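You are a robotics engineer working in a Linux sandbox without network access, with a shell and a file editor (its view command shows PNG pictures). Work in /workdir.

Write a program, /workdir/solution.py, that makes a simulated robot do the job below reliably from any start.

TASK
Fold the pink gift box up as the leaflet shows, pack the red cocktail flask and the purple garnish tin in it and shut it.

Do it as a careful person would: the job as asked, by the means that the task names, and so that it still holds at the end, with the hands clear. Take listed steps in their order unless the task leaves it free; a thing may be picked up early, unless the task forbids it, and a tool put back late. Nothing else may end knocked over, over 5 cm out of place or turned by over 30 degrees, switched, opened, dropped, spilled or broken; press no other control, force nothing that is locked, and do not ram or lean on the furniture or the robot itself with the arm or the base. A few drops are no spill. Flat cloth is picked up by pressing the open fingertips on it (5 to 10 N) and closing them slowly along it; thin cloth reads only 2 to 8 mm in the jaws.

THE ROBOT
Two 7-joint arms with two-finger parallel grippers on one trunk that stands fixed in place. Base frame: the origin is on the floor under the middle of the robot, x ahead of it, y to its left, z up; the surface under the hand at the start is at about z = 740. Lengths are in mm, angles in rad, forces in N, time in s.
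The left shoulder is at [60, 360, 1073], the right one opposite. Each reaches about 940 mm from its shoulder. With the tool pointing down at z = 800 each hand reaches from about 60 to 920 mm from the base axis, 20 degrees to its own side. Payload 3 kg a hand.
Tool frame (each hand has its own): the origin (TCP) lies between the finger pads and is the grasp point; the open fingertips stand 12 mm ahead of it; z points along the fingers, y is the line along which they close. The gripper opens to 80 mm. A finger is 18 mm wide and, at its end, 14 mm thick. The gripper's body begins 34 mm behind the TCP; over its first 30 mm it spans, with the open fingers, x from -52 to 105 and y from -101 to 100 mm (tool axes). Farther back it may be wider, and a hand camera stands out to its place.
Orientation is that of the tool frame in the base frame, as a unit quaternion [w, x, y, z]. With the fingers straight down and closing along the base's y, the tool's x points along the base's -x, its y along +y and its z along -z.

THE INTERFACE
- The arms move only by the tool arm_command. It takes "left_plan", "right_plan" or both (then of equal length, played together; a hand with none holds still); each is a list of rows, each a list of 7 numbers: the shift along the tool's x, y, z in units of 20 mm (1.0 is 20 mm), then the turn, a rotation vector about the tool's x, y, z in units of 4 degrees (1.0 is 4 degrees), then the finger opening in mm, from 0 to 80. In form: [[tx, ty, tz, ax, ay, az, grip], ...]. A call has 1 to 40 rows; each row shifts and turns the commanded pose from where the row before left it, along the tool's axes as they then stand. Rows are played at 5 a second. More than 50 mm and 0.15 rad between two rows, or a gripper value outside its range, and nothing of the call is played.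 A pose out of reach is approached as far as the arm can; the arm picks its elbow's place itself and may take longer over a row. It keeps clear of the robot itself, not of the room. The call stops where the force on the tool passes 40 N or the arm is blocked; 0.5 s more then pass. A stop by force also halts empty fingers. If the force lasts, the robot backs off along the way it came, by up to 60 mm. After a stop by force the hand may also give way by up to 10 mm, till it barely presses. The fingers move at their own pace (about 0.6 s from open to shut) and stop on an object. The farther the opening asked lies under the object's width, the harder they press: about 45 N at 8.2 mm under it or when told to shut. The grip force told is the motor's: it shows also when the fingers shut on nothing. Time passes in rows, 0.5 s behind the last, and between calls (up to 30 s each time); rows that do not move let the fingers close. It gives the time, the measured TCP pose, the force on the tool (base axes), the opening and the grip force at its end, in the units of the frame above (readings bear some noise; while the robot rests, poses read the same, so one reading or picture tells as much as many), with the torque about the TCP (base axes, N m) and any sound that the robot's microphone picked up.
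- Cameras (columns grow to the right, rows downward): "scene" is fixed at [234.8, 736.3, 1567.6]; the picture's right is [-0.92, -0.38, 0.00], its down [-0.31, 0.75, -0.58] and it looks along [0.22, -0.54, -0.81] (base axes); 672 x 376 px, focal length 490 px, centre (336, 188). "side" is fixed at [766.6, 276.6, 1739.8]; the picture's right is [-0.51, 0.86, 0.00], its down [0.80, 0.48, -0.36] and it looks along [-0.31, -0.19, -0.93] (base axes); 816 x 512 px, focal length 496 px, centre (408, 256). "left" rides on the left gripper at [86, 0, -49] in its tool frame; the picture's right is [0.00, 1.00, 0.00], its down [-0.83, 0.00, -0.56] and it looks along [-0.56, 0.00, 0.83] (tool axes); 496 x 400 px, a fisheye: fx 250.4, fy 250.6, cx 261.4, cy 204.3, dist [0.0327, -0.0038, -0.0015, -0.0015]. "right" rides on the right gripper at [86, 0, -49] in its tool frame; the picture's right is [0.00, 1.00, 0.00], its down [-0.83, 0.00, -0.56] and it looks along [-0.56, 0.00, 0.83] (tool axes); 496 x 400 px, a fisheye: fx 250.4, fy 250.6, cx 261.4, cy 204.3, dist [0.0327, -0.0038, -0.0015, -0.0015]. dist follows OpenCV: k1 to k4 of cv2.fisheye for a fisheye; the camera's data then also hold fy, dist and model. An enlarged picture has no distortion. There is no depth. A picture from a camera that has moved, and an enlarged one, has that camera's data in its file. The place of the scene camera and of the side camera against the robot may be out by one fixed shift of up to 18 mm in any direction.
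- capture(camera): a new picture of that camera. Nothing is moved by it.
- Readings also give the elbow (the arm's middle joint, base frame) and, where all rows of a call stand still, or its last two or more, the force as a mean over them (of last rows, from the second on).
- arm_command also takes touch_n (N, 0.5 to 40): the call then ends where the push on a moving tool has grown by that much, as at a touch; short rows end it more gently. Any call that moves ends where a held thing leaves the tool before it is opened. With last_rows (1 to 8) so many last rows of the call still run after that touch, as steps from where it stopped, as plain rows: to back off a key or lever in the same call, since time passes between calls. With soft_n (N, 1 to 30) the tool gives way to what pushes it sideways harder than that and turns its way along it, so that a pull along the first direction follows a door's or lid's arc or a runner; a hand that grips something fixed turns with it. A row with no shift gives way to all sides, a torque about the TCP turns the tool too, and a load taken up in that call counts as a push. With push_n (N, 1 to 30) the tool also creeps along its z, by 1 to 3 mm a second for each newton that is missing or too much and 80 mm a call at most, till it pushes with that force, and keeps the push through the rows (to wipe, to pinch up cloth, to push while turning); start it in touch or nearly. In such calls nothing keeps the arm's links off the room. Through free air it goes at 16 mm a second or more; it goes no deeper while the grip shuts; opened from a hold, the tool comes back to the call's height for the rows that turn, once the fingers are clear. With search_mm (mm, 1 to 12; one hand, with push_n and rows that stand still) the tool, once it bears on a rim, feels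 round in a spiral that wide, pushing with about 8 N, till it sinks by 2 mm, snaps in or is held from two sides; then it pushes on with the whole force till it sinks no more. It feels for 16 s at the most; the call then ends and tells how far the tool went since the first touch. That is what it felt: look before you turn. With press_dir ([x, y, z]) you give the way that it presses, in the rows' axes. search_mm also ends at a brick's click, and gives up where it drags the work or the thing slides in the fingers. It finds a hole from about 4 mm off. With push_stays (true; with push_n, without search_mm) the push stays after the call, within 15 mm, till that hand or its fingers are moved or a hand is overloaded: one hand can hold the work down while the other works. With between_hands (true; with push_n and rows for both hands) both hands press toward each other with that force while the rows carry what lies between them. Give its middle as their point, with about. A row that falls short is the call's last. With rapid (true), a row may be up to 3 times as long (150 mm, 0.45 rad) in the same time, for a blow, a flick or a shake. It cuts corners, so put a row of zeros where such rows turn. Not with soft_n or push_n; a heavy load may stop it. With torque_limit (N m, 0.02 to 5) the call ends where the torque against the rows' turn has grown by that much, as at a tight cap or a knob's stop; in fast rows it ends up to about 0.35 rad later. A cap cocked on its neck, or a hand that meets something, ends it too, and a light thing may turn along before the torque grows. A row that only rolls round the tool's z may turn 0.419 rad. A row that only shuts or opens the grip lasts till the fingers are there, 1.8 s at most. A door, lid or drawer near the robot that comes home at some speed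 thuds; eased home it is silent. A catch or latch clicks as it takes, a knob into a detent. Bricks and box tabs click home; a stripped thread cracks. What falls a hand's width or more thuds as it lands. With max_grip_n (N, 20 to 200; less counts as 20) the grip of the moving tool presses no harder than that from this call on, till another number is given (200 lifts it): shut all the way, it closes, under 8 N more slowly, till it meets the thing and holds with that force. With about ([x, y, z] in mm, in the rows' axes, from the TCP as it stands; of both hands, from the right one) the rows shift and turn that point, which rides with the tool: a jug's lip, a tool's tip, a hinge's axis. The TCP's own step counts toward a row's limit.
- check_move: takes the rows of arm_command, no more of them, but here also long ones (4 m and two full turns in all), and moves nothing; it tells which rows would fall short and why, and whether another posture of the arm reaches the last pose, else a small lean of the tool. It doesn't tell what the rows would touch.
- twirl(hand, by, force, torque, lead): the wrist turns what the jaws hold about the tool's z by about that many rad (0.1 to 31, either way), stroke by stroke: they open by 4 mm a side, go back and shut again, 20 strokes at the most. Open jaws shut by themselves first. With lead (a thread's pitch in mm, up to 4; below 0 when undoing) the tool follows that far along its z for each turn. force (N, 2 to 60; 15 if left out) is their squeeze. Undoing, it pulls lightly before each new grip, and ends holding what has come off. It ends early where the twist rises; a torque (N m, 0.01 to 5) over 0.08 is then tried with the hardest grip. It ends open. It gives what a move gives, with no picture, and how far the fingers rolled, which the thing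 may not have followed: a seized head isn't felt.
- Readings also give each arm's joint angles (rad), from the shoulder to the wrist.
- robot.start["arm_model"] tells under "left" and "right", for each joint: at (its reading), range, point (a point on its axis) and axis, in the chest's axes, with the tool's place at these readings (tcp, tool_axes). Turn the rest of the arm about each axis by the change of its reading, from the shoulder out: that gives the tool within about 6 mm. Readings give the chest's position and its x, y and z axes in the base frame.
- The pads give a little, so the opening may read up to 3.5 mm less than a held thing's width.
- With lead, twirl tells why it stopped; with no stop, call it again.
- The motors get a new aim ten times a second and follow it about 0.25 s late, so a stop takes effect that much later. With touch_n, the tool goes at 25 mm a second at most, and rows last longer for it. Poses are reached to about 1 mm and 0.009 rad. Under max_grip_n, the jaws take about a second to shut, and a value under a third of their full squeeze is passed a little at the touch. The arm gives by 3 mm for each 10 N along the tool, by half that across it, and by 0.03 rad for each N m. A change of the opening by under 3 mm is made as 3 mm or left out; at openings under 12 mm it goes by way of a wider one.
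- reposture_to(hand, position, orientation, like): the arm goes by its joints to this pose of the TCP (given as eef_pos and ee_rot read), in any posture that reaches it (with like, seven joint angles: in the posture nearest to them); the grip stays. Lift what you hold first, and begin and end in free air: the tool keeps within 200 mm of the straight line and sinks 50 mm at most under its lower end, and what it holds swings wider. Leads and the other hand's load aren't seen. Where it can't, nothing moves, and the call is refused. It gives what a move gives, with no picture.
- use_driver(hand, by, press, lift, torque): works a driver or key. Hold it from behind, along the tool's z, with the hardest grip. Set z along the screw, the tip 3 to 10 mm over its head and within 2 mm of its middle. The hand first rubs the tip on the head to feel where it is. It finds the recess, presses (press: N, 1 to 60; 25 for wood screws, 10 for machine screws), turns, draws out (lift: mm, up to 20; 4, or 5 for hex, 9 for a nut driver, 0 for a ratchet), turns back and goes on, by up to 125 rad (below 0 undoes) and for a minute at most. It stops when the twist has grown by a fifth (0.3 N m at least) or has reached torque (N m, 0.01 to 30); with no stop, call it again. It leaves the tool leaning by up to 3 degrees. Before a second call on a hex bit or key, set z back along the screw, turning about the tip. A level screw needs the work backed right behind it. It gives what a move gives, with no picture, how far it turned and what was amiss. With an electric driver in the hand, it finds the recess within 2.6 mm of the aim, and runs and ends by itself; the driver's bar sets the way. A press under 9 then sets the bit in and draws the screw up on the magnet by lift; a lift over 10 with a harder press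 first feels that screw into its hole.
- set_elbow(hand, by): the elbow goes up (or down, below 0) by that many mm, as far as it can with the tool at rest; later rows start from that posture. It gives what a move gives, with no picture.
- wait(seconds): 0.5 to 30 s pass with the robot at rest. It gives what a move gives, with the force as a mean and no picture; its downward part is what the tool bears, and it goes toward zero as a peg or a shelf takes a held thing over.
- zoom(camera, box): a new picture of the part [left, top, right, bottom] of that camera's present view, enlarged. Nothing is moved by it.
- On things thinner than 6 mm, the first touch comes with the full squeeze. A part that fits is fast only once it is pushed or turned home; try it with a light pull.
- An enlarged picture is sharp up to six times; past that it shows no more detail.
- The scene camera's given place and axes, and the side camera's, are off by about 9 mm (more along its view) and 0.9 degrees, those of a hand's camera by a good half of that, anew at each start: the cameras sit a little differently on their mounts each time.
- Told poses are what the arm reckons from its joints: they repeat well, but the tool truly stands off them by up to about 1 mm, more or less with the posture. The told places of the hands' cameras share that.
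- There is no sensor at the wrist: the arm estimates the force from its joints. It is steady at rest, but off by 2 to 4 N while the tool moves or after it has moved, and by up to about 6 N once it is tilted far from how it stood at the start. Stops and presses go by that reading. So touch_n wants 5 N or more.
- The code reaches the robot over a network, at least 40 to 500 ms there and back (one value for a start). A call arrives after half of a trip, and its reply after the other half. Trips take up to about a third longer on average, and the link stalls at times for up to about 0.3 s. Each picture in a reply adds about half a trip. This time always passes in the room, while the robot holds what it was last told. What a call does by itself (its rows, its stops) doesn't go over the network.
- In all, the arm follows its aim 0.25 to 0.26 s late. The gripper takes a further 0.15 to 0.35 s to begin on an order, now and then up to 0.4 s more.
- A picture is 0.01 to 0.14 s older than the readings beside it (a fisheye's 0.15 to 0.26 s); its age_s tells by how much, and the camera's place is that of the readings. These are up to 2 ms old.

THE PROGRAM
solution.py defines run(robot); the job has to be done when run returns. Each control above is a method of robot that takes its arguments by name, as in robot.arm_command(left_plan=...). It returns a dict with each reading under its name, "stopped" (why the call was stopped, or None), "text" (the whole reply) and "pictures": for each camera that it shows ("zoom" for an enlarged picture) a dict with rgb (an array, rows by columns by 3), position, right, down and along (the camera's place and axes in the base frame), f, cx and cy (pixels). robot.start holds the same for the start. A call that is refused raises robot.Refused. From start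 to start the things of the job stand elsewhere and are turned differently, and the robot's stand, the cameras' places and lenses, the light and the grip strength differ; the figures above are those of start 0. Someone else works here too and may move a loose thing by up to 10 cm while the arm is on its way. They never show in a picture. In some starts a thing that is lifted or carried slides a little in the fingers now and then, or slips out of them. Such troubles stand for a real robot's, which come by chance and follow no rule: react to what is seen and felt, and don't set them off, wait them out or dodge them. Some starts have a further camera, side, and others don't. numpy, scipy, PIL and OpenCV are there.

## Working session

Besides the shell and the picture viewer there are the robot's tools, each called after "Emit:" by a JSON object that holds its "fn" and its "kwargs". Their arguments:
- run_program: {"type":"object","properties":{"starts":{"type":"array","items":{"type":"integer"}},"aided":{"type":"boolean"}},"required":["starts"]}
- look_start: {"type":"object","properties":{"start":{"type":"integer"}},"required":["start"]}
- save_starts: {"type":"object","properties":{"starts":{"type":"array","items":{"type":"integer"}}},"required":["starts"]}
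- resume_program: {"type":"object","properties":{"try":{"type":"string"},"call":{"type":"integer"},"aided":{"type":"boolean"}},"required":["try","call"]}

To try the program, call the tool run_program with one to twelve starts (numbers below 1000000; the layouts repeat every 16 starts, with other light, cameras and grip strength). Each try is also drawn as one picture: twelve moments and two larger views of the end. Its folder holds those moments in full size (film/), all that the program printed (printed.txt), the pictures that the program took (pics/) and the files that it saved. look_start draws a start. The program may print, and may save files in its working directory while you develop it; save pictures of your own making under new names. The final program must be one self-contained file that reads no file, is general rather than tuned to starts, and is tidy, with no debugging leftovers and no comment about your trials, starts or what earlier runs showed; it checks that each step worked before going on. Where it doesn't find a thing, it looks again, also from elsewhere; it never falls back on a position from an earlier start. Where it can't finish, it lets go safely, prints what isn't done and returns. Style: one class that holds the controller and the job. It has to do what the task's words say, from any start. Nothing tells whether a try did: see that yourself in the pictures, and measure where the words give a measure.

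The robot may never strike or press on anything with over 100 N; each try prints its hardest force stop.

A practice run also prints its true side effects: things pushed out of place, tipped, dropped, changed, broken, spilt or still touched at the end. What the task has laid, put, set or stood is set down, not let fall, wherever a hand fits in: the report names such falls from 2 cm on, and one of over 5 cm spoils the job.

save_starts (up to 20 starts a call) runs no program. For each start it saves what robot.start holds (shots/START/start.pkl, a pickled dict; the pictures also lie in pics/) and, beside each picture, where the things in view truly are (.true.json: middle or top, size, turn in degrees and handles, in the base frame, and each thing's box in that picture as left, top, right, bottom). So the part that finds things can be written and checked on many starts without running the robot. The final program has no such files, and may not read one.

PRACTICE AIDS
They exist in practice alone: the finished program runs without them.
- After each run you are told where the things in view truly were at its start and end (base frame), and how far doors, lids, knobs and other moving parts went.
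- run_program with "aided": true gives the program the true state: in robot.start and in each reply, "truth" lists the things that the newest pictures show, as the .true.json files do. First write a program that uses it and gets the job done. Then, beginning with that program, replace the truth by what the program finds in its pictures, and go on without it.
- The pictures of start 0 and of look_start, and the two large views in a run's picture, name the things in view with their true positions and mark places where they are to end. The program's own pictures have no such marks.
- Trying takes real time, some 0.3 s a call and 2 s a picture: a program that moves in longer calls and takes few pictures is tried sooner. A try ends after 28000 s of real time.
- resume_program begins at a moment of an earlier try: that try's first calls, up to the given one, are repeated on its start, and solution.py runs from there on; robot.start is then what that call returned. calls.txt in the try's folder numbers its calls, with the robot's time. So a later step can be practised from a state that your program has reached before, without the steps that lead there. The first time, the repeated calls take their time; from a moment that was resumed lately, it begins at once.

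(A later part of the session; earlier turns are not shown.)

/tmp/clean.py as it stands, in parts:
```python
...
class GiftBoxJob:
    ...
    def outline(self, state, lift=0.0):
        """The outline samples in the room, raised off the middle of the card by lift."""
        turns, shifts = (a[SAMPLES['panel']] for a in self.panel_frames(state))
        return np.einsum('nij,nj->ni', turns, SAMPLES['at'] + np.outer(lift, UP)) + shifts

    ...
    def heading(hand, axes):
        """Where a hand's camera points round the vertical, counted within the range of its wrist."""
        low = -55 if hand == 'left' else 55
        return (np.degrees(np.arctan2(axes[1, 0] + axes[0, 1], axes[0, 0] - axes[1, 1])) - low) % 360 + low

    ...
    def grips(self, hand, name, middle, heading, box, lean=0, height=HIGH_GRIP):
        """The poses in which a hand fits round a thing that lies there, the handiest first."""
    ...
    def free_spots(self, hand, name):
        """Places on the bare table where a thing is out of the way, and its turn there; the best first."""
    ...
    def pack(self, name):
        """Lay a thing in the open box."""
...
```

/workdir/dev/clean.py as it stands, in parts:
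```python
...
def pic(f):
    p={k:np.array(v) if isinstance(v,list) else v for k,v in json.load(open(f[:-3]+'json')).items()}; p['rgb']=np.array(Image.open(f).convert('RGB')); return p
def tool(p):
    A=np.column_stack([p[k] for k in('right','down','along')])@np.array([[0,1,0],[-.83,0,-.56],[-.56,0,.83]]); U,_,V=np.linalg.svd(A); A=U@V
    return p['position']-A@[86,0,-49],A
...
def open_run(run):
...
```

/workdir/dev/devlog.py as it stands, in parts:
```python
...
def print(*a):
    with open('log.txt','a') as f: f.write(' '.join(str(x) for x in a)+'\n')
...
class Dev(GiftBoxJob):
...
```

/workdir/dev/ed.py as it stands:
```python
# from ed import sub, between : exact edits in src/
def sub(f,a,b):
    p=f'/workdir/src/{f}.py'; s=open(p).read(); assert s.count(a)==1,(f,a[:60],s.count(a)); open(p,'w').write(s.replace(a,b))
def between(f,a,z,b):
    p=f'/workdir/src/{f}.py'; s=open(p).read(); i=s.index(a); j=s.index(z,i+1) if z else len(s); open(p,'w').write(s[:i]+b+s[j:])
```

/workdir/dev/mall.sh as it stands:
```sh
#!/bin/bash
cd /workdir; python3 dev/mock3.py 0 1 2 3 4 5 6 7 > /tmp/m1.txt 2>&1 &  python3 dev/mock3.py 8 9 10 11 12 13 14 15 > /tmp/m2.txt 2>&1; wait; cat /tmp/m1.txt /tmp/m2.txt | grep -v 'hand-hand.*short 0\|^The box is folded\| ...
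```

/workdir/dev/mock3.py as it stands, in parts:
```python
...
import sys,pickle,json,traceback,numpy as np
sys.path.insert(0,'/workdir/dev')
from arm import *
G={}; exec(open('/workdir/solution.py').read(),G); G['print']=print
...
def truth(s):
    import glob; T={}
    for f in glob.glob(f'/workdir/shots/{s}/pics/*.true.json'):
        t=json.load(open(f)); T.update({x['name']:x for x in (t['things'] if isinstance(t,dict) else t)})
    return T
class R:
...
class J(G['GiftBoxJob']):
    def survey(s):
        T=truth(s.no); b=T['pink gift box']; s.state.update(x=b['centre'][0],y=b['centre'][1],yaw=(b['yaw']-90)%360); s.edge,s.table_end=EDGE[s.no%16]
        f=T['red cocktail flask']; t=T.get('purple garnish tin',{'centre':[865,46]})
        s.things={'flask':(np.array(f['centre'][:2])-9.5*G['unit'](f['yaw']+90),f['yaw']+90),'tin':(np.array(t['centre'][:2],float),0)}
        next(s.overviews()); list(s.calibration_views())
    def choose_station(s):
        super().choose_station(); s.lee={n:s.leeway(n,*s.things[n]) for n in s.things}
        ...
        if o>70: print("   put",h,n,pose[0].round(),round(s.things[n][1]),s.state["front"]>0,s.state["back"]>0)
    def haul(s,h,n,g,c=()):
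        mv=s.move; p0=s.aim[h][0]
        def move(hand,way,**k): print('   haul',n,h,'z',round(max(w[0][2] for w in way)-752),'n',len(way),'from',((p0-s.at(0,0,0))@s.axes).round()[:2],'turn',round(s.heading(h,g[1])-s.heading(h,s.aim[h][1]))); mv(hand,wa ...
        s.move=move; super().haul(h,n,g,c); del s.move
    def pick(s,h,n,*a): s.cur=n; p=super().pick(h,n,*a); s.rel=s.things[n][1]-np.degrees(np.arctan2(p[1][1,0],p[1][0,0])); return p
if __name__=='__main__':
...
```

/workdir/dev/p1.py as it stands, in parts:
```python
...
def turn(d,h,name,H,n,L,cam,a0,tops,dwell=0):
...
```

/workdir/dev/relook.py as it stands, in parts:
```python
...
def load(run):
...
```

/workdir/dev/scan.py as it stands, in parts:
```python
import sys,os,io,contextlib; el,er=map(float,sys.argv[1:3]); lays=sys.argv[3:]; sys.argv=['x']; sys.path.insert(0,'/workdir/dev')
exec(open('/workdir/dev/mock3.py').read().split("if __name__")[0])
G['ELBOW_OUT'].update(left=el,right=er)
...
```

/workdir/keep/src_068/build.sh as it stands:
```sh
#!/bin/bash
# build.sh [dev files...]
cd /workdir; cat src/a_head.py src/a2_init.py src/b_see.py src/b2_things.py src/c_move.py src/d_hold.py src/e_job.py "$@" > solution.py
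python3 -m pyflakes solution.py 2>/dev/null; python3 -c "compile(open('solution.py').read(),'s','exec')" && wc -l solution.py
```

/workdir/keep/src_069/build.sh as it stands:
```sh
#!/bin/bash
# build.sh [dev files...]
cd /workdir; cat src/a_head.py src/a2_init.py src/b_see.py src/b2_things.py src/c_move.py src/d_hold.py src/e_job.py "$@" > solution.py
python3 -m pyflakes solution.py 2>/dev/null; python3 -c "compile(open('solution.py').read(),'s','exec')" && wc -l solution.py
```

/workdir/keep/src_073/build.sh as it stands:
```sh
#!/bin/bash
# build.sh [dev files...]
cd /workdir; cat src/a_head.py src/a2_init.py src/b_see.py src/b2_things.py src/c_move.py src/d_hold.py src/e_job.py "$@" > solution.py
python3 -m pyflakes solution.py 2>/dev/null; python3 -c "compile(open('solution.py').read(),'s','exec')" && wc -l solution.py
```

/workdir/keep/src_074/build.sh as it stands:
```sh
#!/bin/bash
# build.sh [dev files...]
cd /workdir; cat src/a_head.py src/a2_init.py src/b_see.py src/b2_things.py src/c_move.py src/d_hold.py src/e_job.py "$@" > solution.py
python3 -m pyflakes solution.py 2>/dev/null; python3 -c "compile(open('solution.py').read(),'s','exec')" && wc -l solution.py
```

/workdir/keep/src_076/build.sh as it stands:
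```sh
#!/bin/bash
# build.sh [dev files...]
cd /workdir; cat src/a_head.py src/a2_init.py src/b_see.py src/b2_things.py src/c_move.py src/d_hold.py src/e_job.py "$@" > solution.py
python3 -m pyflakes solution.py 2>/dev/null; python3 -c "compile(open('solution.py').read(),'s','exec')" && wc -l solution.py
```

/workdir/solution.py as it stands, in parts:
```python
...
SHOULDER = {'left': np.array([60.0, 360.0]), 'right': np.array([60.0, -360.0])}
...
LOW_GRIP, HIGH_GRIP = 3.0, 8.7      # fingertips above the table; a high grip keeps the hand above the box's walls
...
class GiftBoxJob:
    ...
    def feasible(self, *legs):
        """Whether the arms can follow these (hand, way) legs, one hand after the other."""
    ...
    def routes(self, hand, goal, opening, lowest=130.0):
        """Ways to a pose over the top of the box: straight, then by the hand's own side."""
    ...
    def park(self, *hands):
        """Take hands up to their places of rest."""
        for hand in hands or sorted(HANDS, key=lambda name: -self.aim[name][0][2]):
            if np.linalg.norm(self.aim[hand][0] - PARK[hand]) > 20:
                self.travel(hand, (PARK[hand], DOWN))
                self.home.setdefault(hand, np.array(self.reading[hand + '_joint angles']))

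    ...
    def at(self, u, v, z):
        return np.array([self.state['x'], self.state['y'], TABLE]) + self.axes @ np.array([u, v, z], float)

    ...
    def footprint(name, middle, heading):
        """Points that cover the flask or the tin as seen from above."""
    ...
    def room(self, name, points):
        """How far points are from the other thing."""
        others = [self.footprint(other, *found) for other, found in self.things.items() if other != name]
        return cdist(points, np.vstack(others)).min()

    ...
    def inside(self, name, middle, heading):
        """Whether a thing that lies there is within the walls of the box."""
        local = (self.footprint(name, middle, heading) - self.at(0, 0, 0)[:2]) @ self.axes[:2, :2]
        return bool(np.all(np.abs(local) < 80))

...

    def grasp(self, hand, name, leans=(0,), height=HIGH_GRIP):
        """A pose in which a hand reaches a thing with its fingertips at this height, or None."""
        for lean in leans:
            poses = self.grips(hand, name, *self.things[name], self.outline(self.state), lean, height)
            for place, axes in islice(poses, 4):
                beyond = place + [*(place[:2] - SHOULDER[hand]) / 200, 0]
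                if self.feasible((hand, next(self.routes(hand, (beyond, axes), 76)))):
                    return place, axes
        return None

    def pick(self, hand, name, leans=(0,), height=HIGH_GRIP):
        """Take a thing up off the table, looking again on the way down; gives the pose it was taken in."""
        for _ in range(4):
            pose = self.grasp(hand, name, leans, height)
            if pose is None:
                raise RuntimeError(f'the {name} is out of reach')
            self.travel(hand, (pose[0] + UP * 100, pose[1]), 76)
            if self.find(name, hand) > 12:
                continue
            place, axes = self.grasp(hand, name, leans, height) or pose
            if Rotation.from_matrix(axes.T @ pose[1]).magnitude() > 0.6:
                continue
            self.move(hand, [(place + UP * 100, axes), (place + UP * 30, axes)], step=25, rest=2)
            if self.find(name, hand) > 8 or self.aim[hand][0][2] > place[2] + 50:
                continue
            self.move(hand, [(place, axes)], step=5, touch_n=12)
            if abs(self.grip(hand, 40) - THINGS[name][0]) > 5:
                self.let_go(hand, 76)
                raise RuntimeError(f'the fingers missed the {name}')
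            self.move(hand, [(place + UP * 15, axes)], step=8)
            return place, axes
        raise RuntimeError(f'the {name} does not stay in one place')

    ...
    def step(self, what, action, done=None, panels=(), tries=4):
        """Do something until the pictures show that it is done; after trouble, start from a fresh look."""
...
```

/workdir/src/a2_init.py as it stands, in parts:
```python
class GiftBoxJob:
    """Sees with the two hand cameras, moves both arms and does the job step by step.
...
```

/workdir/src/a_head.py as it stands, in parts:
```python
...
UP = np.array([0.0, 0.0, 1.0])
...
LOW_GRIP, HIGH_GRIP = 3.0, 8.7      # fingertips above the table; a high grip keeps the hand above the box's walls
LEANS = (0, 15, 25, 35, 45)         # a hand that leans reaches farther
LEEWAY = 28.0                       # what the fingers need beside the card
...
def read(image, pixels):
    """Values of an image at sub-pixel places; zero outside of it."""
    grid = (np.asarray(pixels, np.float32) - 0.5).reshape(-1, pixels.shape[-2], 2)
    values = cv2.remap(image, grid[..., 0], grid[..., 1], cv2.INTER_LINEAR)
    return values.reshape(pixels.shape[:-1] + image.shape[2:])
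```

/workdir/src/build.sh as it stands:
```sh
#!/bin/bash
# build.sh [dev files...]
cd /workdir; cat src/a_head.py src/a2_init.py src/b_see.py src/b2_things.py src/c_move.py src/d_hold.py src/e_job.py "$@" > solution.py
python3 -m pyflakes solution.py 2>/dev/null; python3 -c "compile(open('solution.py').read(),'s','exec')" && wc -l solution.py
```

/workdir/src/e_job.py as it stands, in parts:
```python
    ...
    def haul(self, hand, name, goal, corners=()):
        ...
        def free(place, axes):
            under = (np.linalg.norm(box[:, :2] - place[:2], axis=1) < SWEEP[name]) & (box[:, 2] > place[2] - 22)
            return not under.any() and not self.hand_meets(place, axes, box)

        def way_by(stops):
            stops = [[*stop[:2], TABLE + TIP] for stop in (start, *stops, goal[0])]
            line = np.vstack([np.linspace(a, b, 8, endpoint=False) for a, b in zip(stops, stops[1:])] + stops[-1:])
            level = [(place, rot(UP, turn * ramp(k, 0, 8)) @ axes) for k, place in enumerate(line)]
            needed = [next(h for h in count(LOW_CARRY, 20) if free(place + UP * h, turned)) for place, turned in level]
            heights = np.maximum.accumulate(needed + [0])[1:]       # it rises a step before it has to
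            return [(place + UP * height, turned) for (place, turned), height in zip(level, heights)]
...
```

```bash
cd /workdir && python3 - <<'E'
import sys; sys.path.insert(0,'/workdir/dev')
from ed import *
sub('e_job',"""            needed = [next(h for h in count(LOW_CARRY, 20) if free(place + UP * h, turned)) for place, turned in level]
""","""            needed = [next((h for h in CARRY_HEIGHTS if free(place + UP * h, turned)), CARRY_HEIGHTS[-1])
                      for place, turned in level]
""")
sub('a_head',"LEANS = (0, 15","CARRY_HEIGHTS = range(45, 300, 20)  # of the fingertips; a thing that slips should not fall far\nLEANS = (0, 15")
s=open('/workdir/dev/mock3.py').read()
s=s.replace("""'z',round(max(w[0][2] for w in way)-752),'n',len(way),""","""'z',' '.join(str(round(w[0][2]-752)) for w in way),'leaflet',s.leaflet(way),""")
s=s.replace("    def haul(s,h,n,g,c=()):","""    def leaflet(s,way):
        L=truth(s.no).get('leaflet')
        if not L: return None
        P=np.vstack([np.stack(np.meshgrid(*(np.linspace(*sp,5) for sp in b)),-1).reshape(-1,3) for b in G['HAND_BLOCKS']]); Rz=G['rot'](G['UP'],L['yaw'])
        return round(min(np.linalg.norm(np.maximum(np.abs((w[0]+P@w[1].T-L['centre'])@Rz)-np.array(L['size'])/2,0),axis=1).min() for w in way))
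    def haul(s,h,n,g,c=()):""")
open('/workdir/dev/mock3.py','w').write(s)
E
src/build.sh; time dev/mall.sh | grep -E "haul|START|put|Stopped|:" | cut -c1-200
```

```text
1772 solution.py
   haul tin right z 45 45 45 45 45 45 45 45 45 18 leaflet None from [-395.   78.] turn 0
   put right tin [ 580. -220.  755.] 0 False False
   haul flask right z 45 45 45 125 145 145 145 145 145 145 145 145 145 145 145 145 145 85 leaflet None from [-289. -210.] turn -55
   haul tin right z 45 45 165 165 165 165 165 165 165 165 165 165 165 165 165 165 165 85 leaflet None from [-370. -129.] turn -90
START 0 {'flask': 65, 'tin': -94} calls 539 time 933 [451.  150.3] reposture (79, 195)
   haul flask right z 45 45 45 45 45 45 45 45 45 18 leaflet 161 from [-308.  153.] turn 0
   put right flask [740. -70. 755.] 231 False False
   haul flask right z 45 45 45 45 125 125 145 145 145 145 145 145 145 145 145 145 145 85 leaflet 71 from [-235. -239.] turn -51
   haul tin right z 45 45 45 125 125 145 145 145 145 145 145 145 145 145 145 145 145 85 leaflet 74 from [-351. -229.] turn -90
START 1 {'flask': -80, 'tin': 117} calls 517 time 903 [501.  165.3] reposture (60, 6)
   haul tin right z 45 45 45 45 45 45 45 45 45 18 leaflet 369 from [-242.  169.] turn 0
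   put right tin [ 470. -245.  755.] 0 False False
   haul flask right z 45 45 45 45 45 45 45 45 45 125 165 165 165 165 165 165 165 165 165 165 165 165 165 165 165 85 leaflet 86 from [-392. -108.] turn 1
   haul tin right z 45 45 45 45 45 45 45 125 125 145 145 165 165 165 165 165 165 165 165 165 165 165 165 165 165 85 leaflet 91 from [-410.   31.] turn -90
START 2 {'flask': 34, 'tin': -55} calls 519 time 908 [501.  165.3] reposture (62, 6)
   haul flask right z 45 45 45 45 45 45 45 45 45 18 leaflet None from [-307.  103.] turn 0
   put right flask [ 760. -135.  755.] 167 False False
   haul tin left z 45 45 45 45 45 45 45 45 45 21 leaflet None from [-305. -130.] turn 0
   put left tin [758. -44. 758.] 0 False False
   haul flask right z 45 45 45 125 145 145 145 145 145 145 145 145 145 145 145 145 145 85 leaflet None from [-315. -212.] turn 13
   haul tin right z 45 45 145 145 145 145 145 145 145 145 145 145 145 145 145 145 145 85 leaflet None from [-225. -210.] turn -90
START 3 {'flask': -95, 'tin': 161} calls 619 time 999 [551.  180.3] reposture (69, 6)
   haul flask right z 45 45 45 45 45 45 45 45 45 125 165 165 165 165 165 165 165 165 165 165 165 165 165 165 165 85 leaflet None from [-510.   17.] turn -85
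   haul tin right z 45 45 45 125 145 165 165 165 165 165 165 165 165 165 165 165 165 85 leaflet None from [-451. -190.] turn -90
START 4 {'flask': 115, 'tin': 154} calls 478 time 861 [601.   160.99] reposture (46, 6)
   haul flask right z 45 45 45 45 45 45 45 45 45 125 165 165 165 165 165 165 165 165 165 165 165 165 165 165 165 85 leaflet None from [-510.  -89.] turn -71
   haul tin right z 45 45 45 45 45 45 45 125 125 145 145 165 165 165 165 165 165 165 165 165 165 165 165 165 165 85 leaflet None from [-513.   19.] turn -90
START 5 {'flask': 129, 'tin': 155} calls 485 time 874 [551.  180.3] reposture (53, 6)
   haul tin right z 45 45 45 45 45 45 45 45 45 18 leaflet None from [-389.  -50.] turn 0
   put right tin [ 680. -150.  755.] 0 False False
   haul flask right z 45 45 45 45 45 45 45 45 45 18 leaflet None from [-370. -171.] turn 0
   put right flask [710. -40. 755.] 106 False False
   haul flask right z 45 45 45 45 145 145 145 145 145 145 145 145 145 145 145 145 145 85 leaflet None from [-205. -209.] turn -106
   haul tin right z 45 145 165 165 165 165 165 165 165 165 165 165 165 165 165 165 165 85 leaflet None from [-315. -179.] turn -90
START 6 {'flask': -29, 'tin': -40} calls 554 time 956 [501.  165.3] reposture (72, 6)
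   haul tin right z 45 45 45 45 45 45 45 45 45 18 leaflet None from [-399.  -91.] turn 0
   put right tin [ 740. -180.  755.] 0 False False
   haul flask right z 45 45 45 45 45 45 45 45 45 18 leaflet None from [-247. -235.] turn 0
   put right flask [ 800. -100.  755.] 60 False False
   haul flask right z 45 45 45 125 145 145 145 145 145 145 145 145 145 145 145 145 145 85 leaflet None from [-261. -199.] turn -60
   haul tin right z 45 165 165 165 165 165 165 165 165 165 165 165 165 165 165 165 165 85 leaflet None from [-341. -139.] turn -90
START 7 {'flask': 17, 'tin': -24} calls 526 time 911 [601.   160.99] reposture (44, 6)
   haul flask right z 45 45 45 45 45 45 45 45 45 18 leaflet 311 from [-277.  209.] turn 0
   put right flask [ 720. -200.  755.] -48 False False
   haul tin right z 45 45 45 45 45 45 45 45 45 20 leaflet 297 from [-443.  -68.] turn 0
   put right tin [ 618. -220.  757.] 0 False False
   haul flask right z 45 45 45 125 125 145 145 145 145 145 145 145 145 145 145 145 145 85 leaflet 99 from [-365. -219.] turn 48
   haul tin right z 45 45 165 165 165 165 165 165 165 165 165 165 165 165 165 165 165 85 leaflet 113 from [-386. -118.] turn -90
START 8 {'flask': -34, 'tin': 227} calls 558 time 945 [501.  165.3] reposture (64, 6)
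   haul flask right z 45 45 45 45 165 165 165 165 165 165 165 165 165 165 165 165 165 85 leaflet None from [-415. -141.] turn -21
   haul tin right z 45 45 45 45 45 45 45 125 125 145 145 165 165 165 165 165 165 165 165 165 165 165 165 165 165 85 leaflet None from [-475.  -23.] turn -90
START 9 {'flask': 82, 'tin': 117} calls 489 time 876 [551.  180.3] reposture (57, 6)
   haul flask right z 45 45 45 45 45 45 45 45 45 125 165 165 165 165 165 165 165 165 165 165 165 165 165 165 165 85 leaflet None from [-424.  -77.] turn 16
   haul tin right z 45 45 45 45 125 125 145 145 145 145 145 145 145 145 145 145 145 85 leaflet None from [-447. -255.] turn -90
START 10 {'flask': 54, 'tin': 200} calls 487 time 871 [551.  180.3] reposture (55, 6)
   haul flask right z 45 45 45 45 45 45 45 45 45 125 165 165 165 165 165 165 165 165 165 165 165 165 165 165 165 85 leaflet 66 from [-528.   -8.] turn -47
   haul tin right z 45 45 45 125 145 165 165 165 165 165 165 165 165 165 165 165 165 85 leaflet 51 from [-394. -233.] turn -90
START 11 {'flask': 146, 'tin': 148} calls 494 time 882 [501.  165.3] reposture (62, 6)
   haul flask right z 45 45 45 45 45 85 145 145 145 145 145 145 145 145 145 145 145 85 leaflet 65 from [-482. -289.] turn -64
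   haul tin right z 45 45 45 45 45 45 45 125 125 145 145 165 165 165 165 165 165 165 165 165 165 165 165 165 165 85 leaflet 40 from [-417.   14.] turn -90
START 12 {'flask': 237, 'tin': 59} calls 510 time 910 [451.  150.3] reposture (76, 203)
   haul flask right z 45 45 45 45 45 45 45 45 45 18 leaflet None from [-412. -174.] turn 0
   put right flask [ 570. -250.  755.] 69 False False
   haul flask right z 45 45 165 165 165 165 165 165 165 165 165 165 165 165 165 165 165 85 leaflet None from [-400. -119.] turn -69
   haul tin right z 45 45 45 45 45 125 145 145 145 145 145 145 145 145 145 145 145 85 leaflet None from [-333. -292.] turn -90
START 13 {'flask': -13, 'tin': 163} calls 540 time 944 [451.  150.3] reposture (81, 198)
   haul flask right z 45 45 45 45 45 45 45 45 45 125 165 165 165 165 165 165 165 165 165 165 165 165 165 165 165 85 leaflet 31 from [-512.  -54.] turn 36
   haul tin right z 45 45 45 45 45 125 145 145 145 145 145 145 145 145 145 145 145 85 leaflet 0 from [-550. -281.] turn -90
START 14 {'flask': 132, 'tin': 288} calls 488 time 876 [551.  180.3] reposture (56, 6)
   haul flask right z 45 45 45 45 45 45 45 45 45 18 leaflet None from [-407.  -65.] turn 0
   put right flask [ 800. -230.  755.] 238 False False
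   haul flask right z 45 45 45 45 145 145 145 145 145 145 145 145 145 145 145 145 145 85 leaflet None from [-391. -202.] turn -58
   haul tin right z 45 45 45 45 45 125 125 125 125 145 145 165 165 165 165 165 165 165 165 165 165 165 165 165 165 85 leaflet None from [-404.   -6.] turn -90
START 15 {'flask': 140, 'tin': 46} calls 526 time 932 [601.   160.99] reposture (44, 6)
real	1m59.939s
user	3m43.544s
sys	0m0.444s
```

```bash
cd /workdir && cat > /tmp/r131c.py <<'E'
import sys,base64,time; sys.path.insert(0,'/workdir/dev')
from clean import *
np.set_printoptions(precision=1,suppress=True,linewidth=200)
s,F,view=open_run('078_start131')
s.state,s.things,s.station,s.cast,s.edge,s.table_end=pickle.load(open('/tmp/s131.pkl','rb'))
s.station=np.array([551.,180.3]); s.state['back ear+']=86.
def pair(a,b): return [view(F[a],tool(pic(F[b]))),view(F[b],tool(pic(F[a])))]
s.overviews=lambda: iter([pair(663,664)])
for lean in (0,15):
  for pose in list(s.grips('right','tin',*s.things['tin'],s.outline(s.state),lean,3.0))[:4]:
    t=time.time(); print(lean,round(s.heading('right',pose[1])),list(s.free_spots('right','tin',pose)),round(time.time()-t,1))
st={**s.state,'x':543.,'y':183.,'yaw':89.6}
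d=dict(n=0,state=st,things={'flask':s.things['flask'],'tin':(np.array([765.,-43.]),0.)},station=s.station,cast=s.cast,edge=s.edge,table_end=s.table_end,clicks=2,opening={'left':80.,'right':40})
open('/tmp/snap.py','w').write(f"SNAP={base64.b64encode(pickle.dumps(d))!r}; FROM=5\n"+'''
def _pack(s,name):
    if not hasattr(s,'once'): s.once=1; raise RuntimeError('slipped')
    GiftBoxJob.pack(s,name)
Dev.pack=_pack
''')
E
python3 /tmp/r131c.py && src/build.sh dev/devlog.py /tmp/snap.py; cat src/a2_init.py | sed -n 8,30p
```

```text
0 180 [(array([750., -65.]), 0), (array([760., -45.]), 0), (array([740.,  25.]), 0)] 0.6
0 225 [(array([750., -65.]), 0), (array([760., -45.]), 0), (array([730.,  45.]), 0)] 0.4
0 240 [(array([750., -65.]), 0), (array([760., -45.]), 0), (array([740.,  25.]), 0)] 0.5
0 255 [(array([750., -65.]), 0), (array([760., -45.]), 0), (array([740.,  25.]), 0)] 0.5
15 90 [(array([750., -65.]), 0), (array([760., -45.]), 0), (array([730.,  45.]), 0)] 1.0
1863 solution.py
    def __init__(self, robot):
        self.robot = robot
        self.reading = robot.start
        self.aim = {hand: self.pose(hand) for hand in HANDS}
        self.opening = {hand: float(np.clip(self.reading[hand + '_gripper_width'], 0, 80)) for hand in HANDS}
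        self.elbows = dict(ELBOW_OUT)
        self.home = {}              # each arm's joint angles at its place of rest
        self.holder = None          # the hand that holds the card
        self.pinching = False       # whether it does so by the near side wall, or by pressing
        self.clicks = self.tries = 0
        self.cast = {}              # the table's colour in each camera
        self.state = dict.fromkeys([*POSE, *PANELS, *MOUNT, 'tipped', 'pitch'], 0.0)
        self.edge = self.table_end = self.station = None
        self.things = {}
        self.panel_map = np.zeros((280, 540), np.float32)
        for index, panel in enumerate(PANELS.values()):
            cv2.fillPoly(self.panel_map, [np.rint(panel[3] + MAP_ORIGIN - 0.5).astype(np.int32)], index + 1)
```

Emit:
{"fn": "resume_program", "kwargs": {"try": "078_start131", "call": 623, "aided": true}}

```text
start 131: the program ran to its end; ended at 1281 s after 192 calls; force stops 0; side effects: none; picture: runs/079_start131/film.png
truly, at the start (base frame, mm): pink gift box middle [649.0, 300.0, 741.0], turned 17.0 degrees; red cocktail flask middle [631.0, -22.0, 749.0], turned 77.0 degrees; pink gift box inside top [649.0, 301.0, 743.0], turned 17.0 degrees; purple garnish tin middle [865.0, 46.0, 748.0], turned 150.0 degrees; pink gift box left back ear middle [519.0, 371.0, 741.0], turned to 0.0 degrees (shut 90.0, open 0.0); pink gift box left lid wing middle [497.0, 477.0, 741.0], turned to 0.0 degrees (shut 90.0, open 0.0); pink gift box back wall middle [617.0, 403.0, 741.0], turned to -0.0 degrees (shut 90.0, open 0.0); pink gift box lid middle [586.0, 501.0, 741.0], turned to 0.0 degrees (shut 90.0, open 0.0); pink gift box left side middle [551.0, 269.0, 741.0], turned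 to -0.0 degrees (shut 90.0, open 0.0); pink gift box lid flap middle [557.0, 595.0, 741.0], turned to 0.0 degrees (shut 90.0, open 0.0); pink gift box right lid wing middle [673.0, 532.0, 741.0], turned to 0.0 degrees (shut 90.0, open 0.0); pink gift box right back ear middle [715.0, 433.0, 741.0], turned to 0.0 degrees (shut 90.0, open 0.0); pink gift box left front ear middle [583.0, 166.0, 741.0], turned to -0.0 degrees (shut 90.0, open 0.0); pink gift box right side middle [748.0, 330.0, 741.0], turned to -0.0 degrees (shut 90.0, open 0.0); pink gift box front wall middle [682.0, 196.0, 741.0], turned to -0.0 degrees (shut 90.0, open 0.0); pink gift box wall top middle [690.0, 168.0, 741.0], turned to -0.0 degrees (shut 90.0, open 0.0)
truly, at the end (base frame, mm): pink gift box middle [553.0, 194.0, 741.0], turned -179.0 degrees; red cocktail flask middle [551.0, 215.0, 752.0], turned 91.0 degrees; pink gift box inside top [553.0, 192.0, 743.0], turned -179.0 degrees; purple garnish tin middle [551.0, 156.0, 751.0], turned 151.0 degrees; pink gift box wall top middle [551.0, 273.0, 795.0], turned to 89.8 degrees (shut 90.0, open 0.0); pink gift box front wall middle [551.0, 276.0, 768.0], turned to 89.5 degrees (shut 90.0, open 0.0); pink gift box lid flap middle [551.0, 264.0, 774.0], turned to 87.7 degrees (shut 90.0, open 0.0); pink gift box inner wall middle [551.0, 269.0, 768.0], turned to 89.4 degrees (shut 90.0, open 0.0); pink gift box left front ear middle [599.0, 274.0, 768.0], turned to 89.6 degrees (shut 90.0, open 0.0); pink gift box right back ear middle [507.0, 115.0, 768.0], turned to 89.5 degrees (shut 90.0, open 0.0); pink gift box back wall middle [555.0, 111.0, 768.0], turned to 87.6 degrees (shut 90.0, open 0.0); pink gift box right lid wing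 middle [481.0, 189.0, 775.0], turned to 89.8 degrees (shut 90.0, open 0.0); pink gift box lid middle [553.0, 187.0, 795.0], turned to 92.0 degrees (shut 90.0, open 0.0); pink gift box right side middle [476.0, 192.0, 768.0], turned to 89.7 degrees (shut 90.0, open 0.0); pink gift box left back ear middle [602.0, 117.0, 768.0], turned to 89.4 degrees (shut 90.0, open 0.0); red oak chip tin middle [545.0, 820.0, 763.0], turned -90.0 degrees
truly, parts that move: pink gift box left back ear turns from 90 (shut) to 0 (open) degrees: 0 at the start, 0 to 140.6 on the way, 89.4 at the end; pink gift box left lid wing turns from 90 (shut) to 0 (open) degrees: 0 at the start, 0 to 155.3 on the way, 92.7 at the end; pink gift box back wall turns from 90 (shut) to 0 (open) degrees: -0 at the start, -2.2 to 90.5 on the way, 87.6 at the end; pink gift box lid turns from 90 (shut) to 0 (open) degrees: 0 at the start, -1.3 to 92 on the way, 92 at the end; pink gift box left side turns from 90 (shut) to 0 (open) degrees: -0 at the start, -0 to 126.9 on the way, 89.3 at the end; pink gift box lid flap turns from 90 (shut) to 0 (open) degrees: 0 at the start, 0 to 113.3 on the way, 87.7 at the end; pink gift box right lid wing turns from 90 (shut) to 0 (open) degrees: 0 at the start, -0.7 to 153.7 on the way, 89.8 at the end; pink gift box right back ear turns from 90 (shut) to 0 (open) degrees: 0 at the start, -0.3 to 142 on the way, 89.5 at the end
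```

```bash
cd /workdir && cut -c1-170 runs/079_start131/log.txt; src/build.sh
```

```text
== #0 pack the tin
pack the tin: slipped
[1045] #7 find_box l n425 0.98 (543,183,90) e[-1.6  0.7  0.2] s+90/90
[1045] #8 tin None ([737.0, 68.0, 748.0], -30.0, 180)
[1051] #13 tin (array([737.,  68.]), 315) ([737.0, 68.0, 748.0], -30.0, 180)
     check ['row 9 (row 9: the arm is stretched; short by 4.0 mm and 0.0 rad; no clear posture reaches the last pose from here; it does with the tool turned by [0.454, -0
     check ['row 13 (row 13: the arm is stretched; short by 25.0 mm and 0.0 rad; no clear posture reaches the last pose from here; it does with the tool turned by [0.506,
     check ['row 9 (row 9: the arm is stretched; short by 4.0 mm and 0.0 rad; no clear posture reaches the last pose from here; it does with the tool turned by [0.367, -0
     check ['row 9 (row 9: the arm is stretched; short by 4.0 mm and 0.0 rad; no clear posture reaches the last pose from here; it does with the tool turned by [0.367, -0
[1058] #21 pinch_side l n63 0.93 (543,184,89) e[-1.6  1.3 -0.1] 
[1071] #31 square_up l n70 1.00 (551,289,90) e[-1.7  1.1 -0. ] s+90/90
     check ['row 9 (row 9: the arm is stretched; short by 5.0 mm and 0.0 rad; no clear posture reaches the last pose from here; it does with the tool turned by [0.367, -0
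     check ['row 9 (row 9: the arm is stretched; short by 4.0 mm and 0.0 rad; no clear posture reaches the last pose from here; it does with the tool turned by [0.367, -0
     check ['row 9 (row 9: the arm is stretched; short by 4.0 mm and 0.0 rad; no clear posture reaches the last pose from here; it does with the tool turned by [0.454, -0
     check ['row 10 (row 10: the arm is stretched; short by 4.0 mm and 0.017 rad; no clear posture reaches the last pose from here; it does with the tool turned by [0.262
     check ['row 9 (row 9: the arm is stretched; short by 5.0 mm and 0.0 rad; no clear posture reaches the last pose from here; it does with the tool turned by [0.367, -0
     check ['row 9 (row 9: the arm is stretched; short by 4.0 mm and 0.0 rad; no clear posture reaches the last pose from here; it does with the tool turned by [0.367, -0
     check ['row 9 (row 9: the arm is stretched; short by 4.0 mm and 0.0 rad; no clear posture reaches the last pose from here; it does with the tool turned by [0.454, -0
     check ['row 10 (row 10: the arm is stretched; short by 4.0 mm and 0.017 rad; no clear posture reaches the last pose from here; it does with the tool turned by [0.262
[1087] #51 tin (array([736.,  67.]), 225) ([737.0, 68.0, 748.0], -30.0, 180)
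     check ['row 12 (row 12: the arm is stretched; short by 3.0 mm and 0.105 rad; no clear posture reaches the last pose from here; it does with the tool turned by [0.367
     check ['row 20 (row 20: the arm is stretched; short by 3.0 mm and 0.14 rad; no clear posture reaches the last pose from here; it does with the tool turned by [0.367,
[1094] #58 tin (array([737.,  69.]), 360) ([737.0, 68.0, 748.0], -30.0, 180)
     check ['row 4 (row 4: the arm is stretched; short by 4.0 mm and 0.0 rad; no clear posture reaches the last pose from here; it does with the tool turned by [0.367, -0
     check ['row 9, 14 (row 9: the arm is stretched; short by 2.0 mm and 0.07 rad; no clear posture reaches the last pose from here; it does with the tool turned by [0.36
     check ['row 10, 16 (row 10: the arm is stretched; short by 2.0 mm and 0.14 rad; no clear posture reaches the last pose from here; it does with the tool turned by [0.
     check ['row 11, 17 (row 11: the arm is stretched; short by 3.0 mm and 0.105 rad; no clear posture reaches the last pose from here; it does with the tool turned by [0
     check ['row 4 (row 4: the arm is stretched; short by 4.0 mm and 0.0 rad; no clear posture reaches the last pose from here; it does with the tool turned by [0.367, -0
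     check ['row 8, 14 (row 8: the arm is stretched; short by 3.0 mm and 0.07 rad; no clear posture reaches the last pose from here; it does with the tool turned by [0.36
     check ['row 10, 16 (row 10: the arm is stretched; short by 3.0 mm and 0.07 rad; no clear posture reaches the last pose from here; it does with the tool turned by [0.
     check ['row 17 (row 17: the arm is stretched; short by 11.0 mm and 0.0 rad; no clear posture reaches the last pose from here; it does with the tool turned by [0.262,
[1102] #71 tin (array([736.5,  66.5]), 225) ([737.0, 68.0, 748.0], -30.0, 180)
     check ['row 12 (row 12: the arm is stretched; short by 3.0 mm and 0.105 rad; no clear posture reaches the last pose from here; it does with the tool turned by [0.367
     check ['row 12 (row 12: the arm is stretched; short by 3.0 mm and 0.14 rad; no clear posture reaches the last pose from here; it does with the tool turned by [0.367,
     check ['row 25 (row 25: the arm is stretched; short by 11.0 mm and 0.0 rad; no clear posture reaches the last pose from here; it does with the tool turned by [0.367,
     check ['row 20, 26 (row 20: the arm is stretched; short by 2.0 mm and 0.14 rad; no clear posture reaches the last pose from here; it does with the tool turned by [0.
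     check ['row 20 (row 20: the arm is stretched; short by 3.0 mm and 0.087 rad; no clear posture reaches the last pose from here; it does with the tool turned by [0.262
[1106] #81 tin (array([736.,  67.]), 225) ([737.0, 68.0, 748.0], -30.0, 180)
     check ['row 12 (row 12: the arm is stretched; short by 3.0 mm and 0.105 rad; no clear posture reaches the last pose from here; it does with the tool turned by [0.367
     check ['row 25 (row 25: the arm is stretched; short by 11.0 mm and 0.0 rad; no clear posture reaches the last pose from here; it does with the tool turned by [0.367,
     check ['row 20 (row 20: the arm is stretched; short by 2.0 mm and 0.14 rad; no clear posture reaches the last pose from here; it does with the tool turned by [0.454,
     check ['row 21 (row 21: the arm is stretched; short by 2.0 mm and 0.105 rad; no clear posture reaches the last pose from here; it does with the tool turned by [0.262
[1110] #88 tin (array([736.5,  65.5]), 315) ([737.0, 68.0, 748.0], -30.0, 180)
[1126] #100 tin (array([750., -64.]), 270) ([750.0, -63.0, 748.0], -30.0, 180)
[1140] #109 pinch_side l n39 0.93 (551,289,90) e[-1.2  1.2  0.3] 
[1153] #119 square_up l n73 1.00 (551,181,90) e[-1.6  0.9  0.1] s+90/90
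[1153] #120 pack l n74 0.99 (551,181,90) e[-1.6  1.1  0.1] 
[1159] #124 tin (array([752., -61.]), 360) ([750.0, -63.0, 748.0], -30.0, 180)
[1161] #127 tin (array([755., -60.]), 0) ([750.0, -63.0, 748.0], -30.0, 180)
[1173] #133 deliver l n72 1.00 (551,181,90) e[-1.7  1.2 -0.1] 
[1184] #140 tin (array([550., 140.]), 270) ([550.0, 143.0, 751.0], 240.0, 180)
== #140 shut the lid
[1196] #150 clamp r n254 0.97 (551,181,90) e[-1.4  1.6  0.3] s+90/90
[1201] #154 pinch_side l n88 0.97 (552,181,91) e[-0.6  0.8  0.9] 
[1206] #159 clamp r n212 0.97 (551,182,91) e[-1.4  1.6  0.1] 
[1206] #160 bring_lid_over r n209 0.97 (551,182,91) e[-1.5  1.6  0.1] ba33/34 li-0 fl49/49
[1231] #169 tuck_flap l n77 0.97 (551,193,91) e[-1.4  1.3 -0. ] li67/66
[1267] #183 shut_lid r n167 0.98 (551,196,91) e[-1.5  1.3 -0.2] ba88/88 li95/92
The box is folded, packed and shut.
END 1281.3 T(553,194,91) fr90 ri90 in89 ba88 li92 fl88 s+90 w+90 fe+90 be+90 fe-90 be-89
1772 solution.py
```

View /workdir/runs/079_start131/film.png

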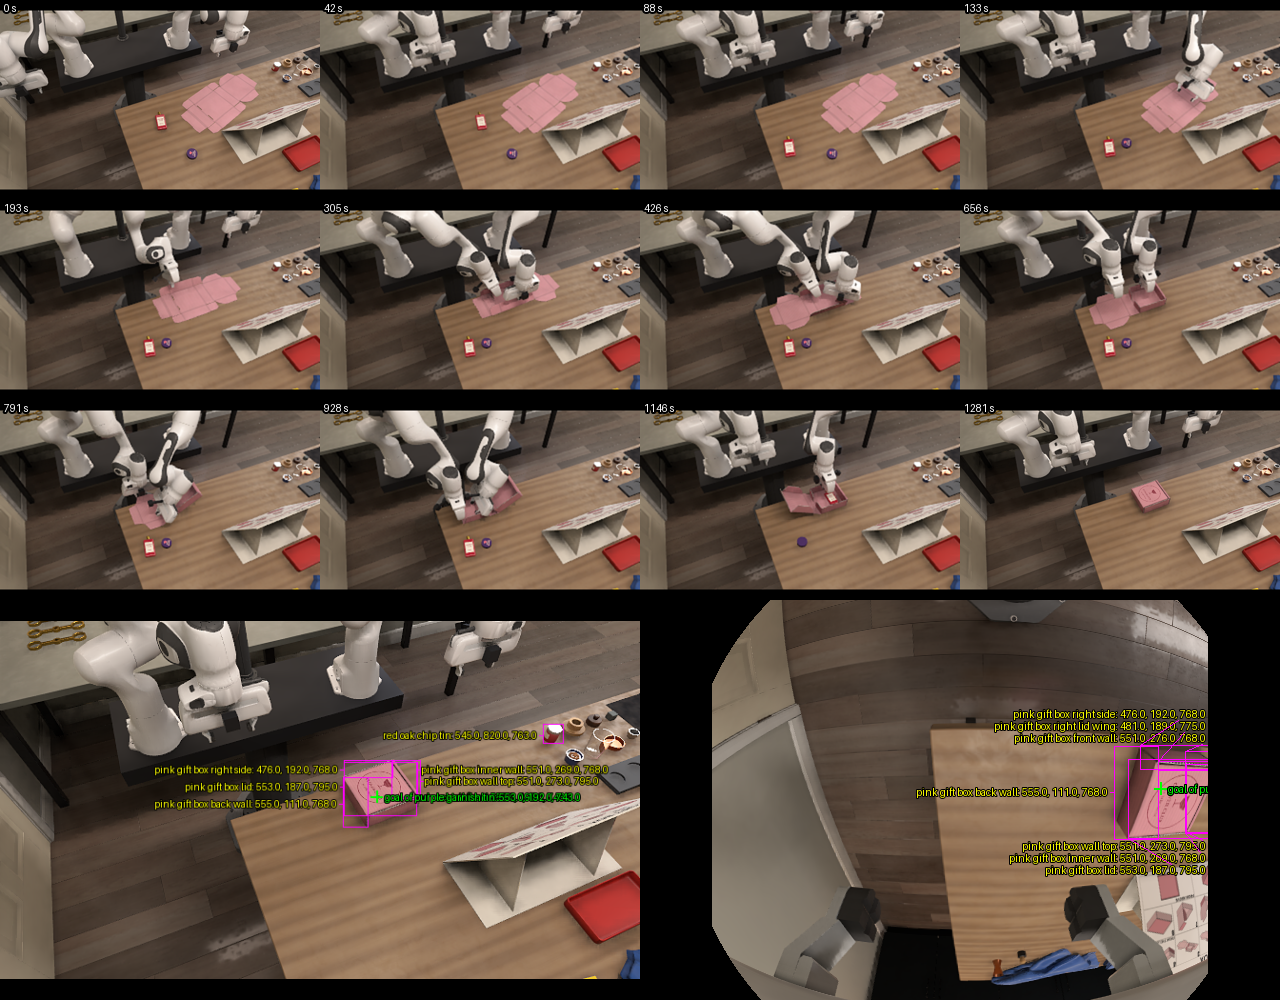

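```bash
cd /workdir && python3 - <<'E'
import sys; sys.path.insert(0,'/workdir/dev')
from ed import *
between('e_job',"    def grasp(","    def pick(",'''    def grasp(self, hand, name, leans=(0,), height=HIGH_GRIP, like=None):
        """A pose in which a hand reaches a thing with its fingertips at this height, or None; like keeps its turn."""
        for lean in leans:
            poses = (pose for pose in self.grips(hand, name, *self.things[name], self.outline(self.state), lean, height)
                     if like is None or Rotation.from_matrix(pose[1].T @ like).magnitude() < 0.6)
            for place, axes in islice(poses, 4):
                beyond = place + [*(place[:2] - SHOULDER[hand]) / 200, 0]
                if self.feasible((hand, next(self.routes(hand, (beyond, axes), 76)))):
                    return place, axes
        return None

''')
sub('e_job',"""            place, axes = self.grasp(hand, name, leans, height) or pose
            if Rotation.from_matrix(axes.T @ pose[1]).magnitude() > 0.6:
                continue
""","""            place, axes = self.grasp(hand, name, leans, height, like=pose[1]) or pose
""")
E
src/build.sh; awk 'length>120' solution.py
cat > dev/fallen.py <<'E'
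# fallen.py NAME LAYOUT : from where on the table can a fallen thing be packed (kinematic mock)
import sys,copy,io,contextlib; sys.path.insert(0,'/workdir/dev')
from mock3 import *
name,no=sys.argv[1],sys.argv[2]; hd=float(sys.argv[3]) if len(sys.argv)>3 else 0
r=R(no); j=J(r); j.no=int(no); J.leaflet=lambda s,w:None
with contextlib.redirect_stdout(io.StringIO()):
    j.survey(); j.choose_station(); j.park()
j.state.update({**G['OPEN_BOX'],'back':35.,'x':j.station[0],'y':j.station[1],'yaw':90.}); r.log=[]
print(name,'station',j.station,'edge',j.edge,j.table_end)
Y=range(-360,421,60); print('     ',''.join(f'{y:5d}' for y in Y))
for x in range(int(j.edge)+40,921,60):
    row=''
    for y in Y:
        k=copy.deepcopy(j); p=np.array([x,y],float)
        k.things={'flask':(k.at(20,9,0)[:2],0.),'tin':(p,0.)} if name=='tin' else {'flask':(p,hd),'tin':(np.array([j.edge+60,j.table_end+40.]),0.)}
        O=k.outline(k.state); hull=G['cv2'].convexHull(O[O[:,2]<765,:2].astype(np.float32)); F=k.footprint(name,p,hd)
        if y<j.table_end+20: row+='     '; continue
        if max(G['cv2'].pointPolygonTest(hull,q,True) for q in F.tolist())>0 or k.room(name,F)<3: row+='    #'; continue
        out=io.StringIO()
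        with contextlib.redirect_stdout(out):
            try: k.step('p',lambda:k.pack(name),lambda:k.inside(name,*k.things[name]),tries=2); ok=True
            except RuntimeError: ok=False
        t=out.getvalue(); c=('a' if 'put ' in t else '.') if ok else ('R' if 'out of reach' in t else 'X')
        if c=='X': print('   ',x,y,t.strip().splitlines()[-1][:100],file=sys.stderr)
        row+=f'{c:>5}'
    print(f'{x:5d}',row,flush=True)
E
nproc; (timeout 560 python3 dev/fallen.py tin 3 > /tmp/f1.txt 2>&1 & timeout 560 python3 dev/fallen.py tin 12 > /tmp/f2.txt 2>&1; wait); cat /tmp/f1.txt /tmp/f2.txt
```

```text
1771 solution.py
2
    500 420 p: the left hand finds no way
tin station [551.  180.3] edge 460 -225
       -360 -300 -240 -180 -120  -60    0   60  120  180  240  300  360  420
  500                    .    a    a    R    #    #    #    #    .    R    X
  560                    .    a    a    R    #    #    #    #    .    R    R
  620                    .    a    a    R    #    #    #    #    R    R    R
  680                    .    .    a    a    a    R    R    R    R    R    a
  740                    .    .    .    .    a    a    a    a    a    a    a
  800                    .    .    .    a    a    a    a    a    a    a    a
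  860                    a    a    a    a    a    a    a    a    a    a    a
  920                    a    R    R    R    R    R    a    a    a    a    a
tin station [451.  150.3] edge 360 -425
       -360 -300 -240 -180 -120  -60    0   60  120  180  240  300  360  420
  400     .    .    .    .    a    a    R    #    #    #    #    R    R    a
  460     .    .    .    .    a    a    R    #    #    #    #    R    R    a
  520     .    .    .    .    a    a    R    #    #    #    #    R    R    a
  580     .    .    .    .    .    a    a    R    R    R    R    R    R    a
  640     .    .    .    .    .    .    .    .    .    .    a    a    a    a
  700     .    .    .    .    .    .    .    .    a    a    a    a    a    a
  760     .    .    .    .    .    .    .    a    a    a    a    a    a    a
  820     .    .    .    .    .    a    a    a    a    a    a    a    a    a
  880     a    a    a    a    a    a    R    a    a    a    a    a    a    a
```

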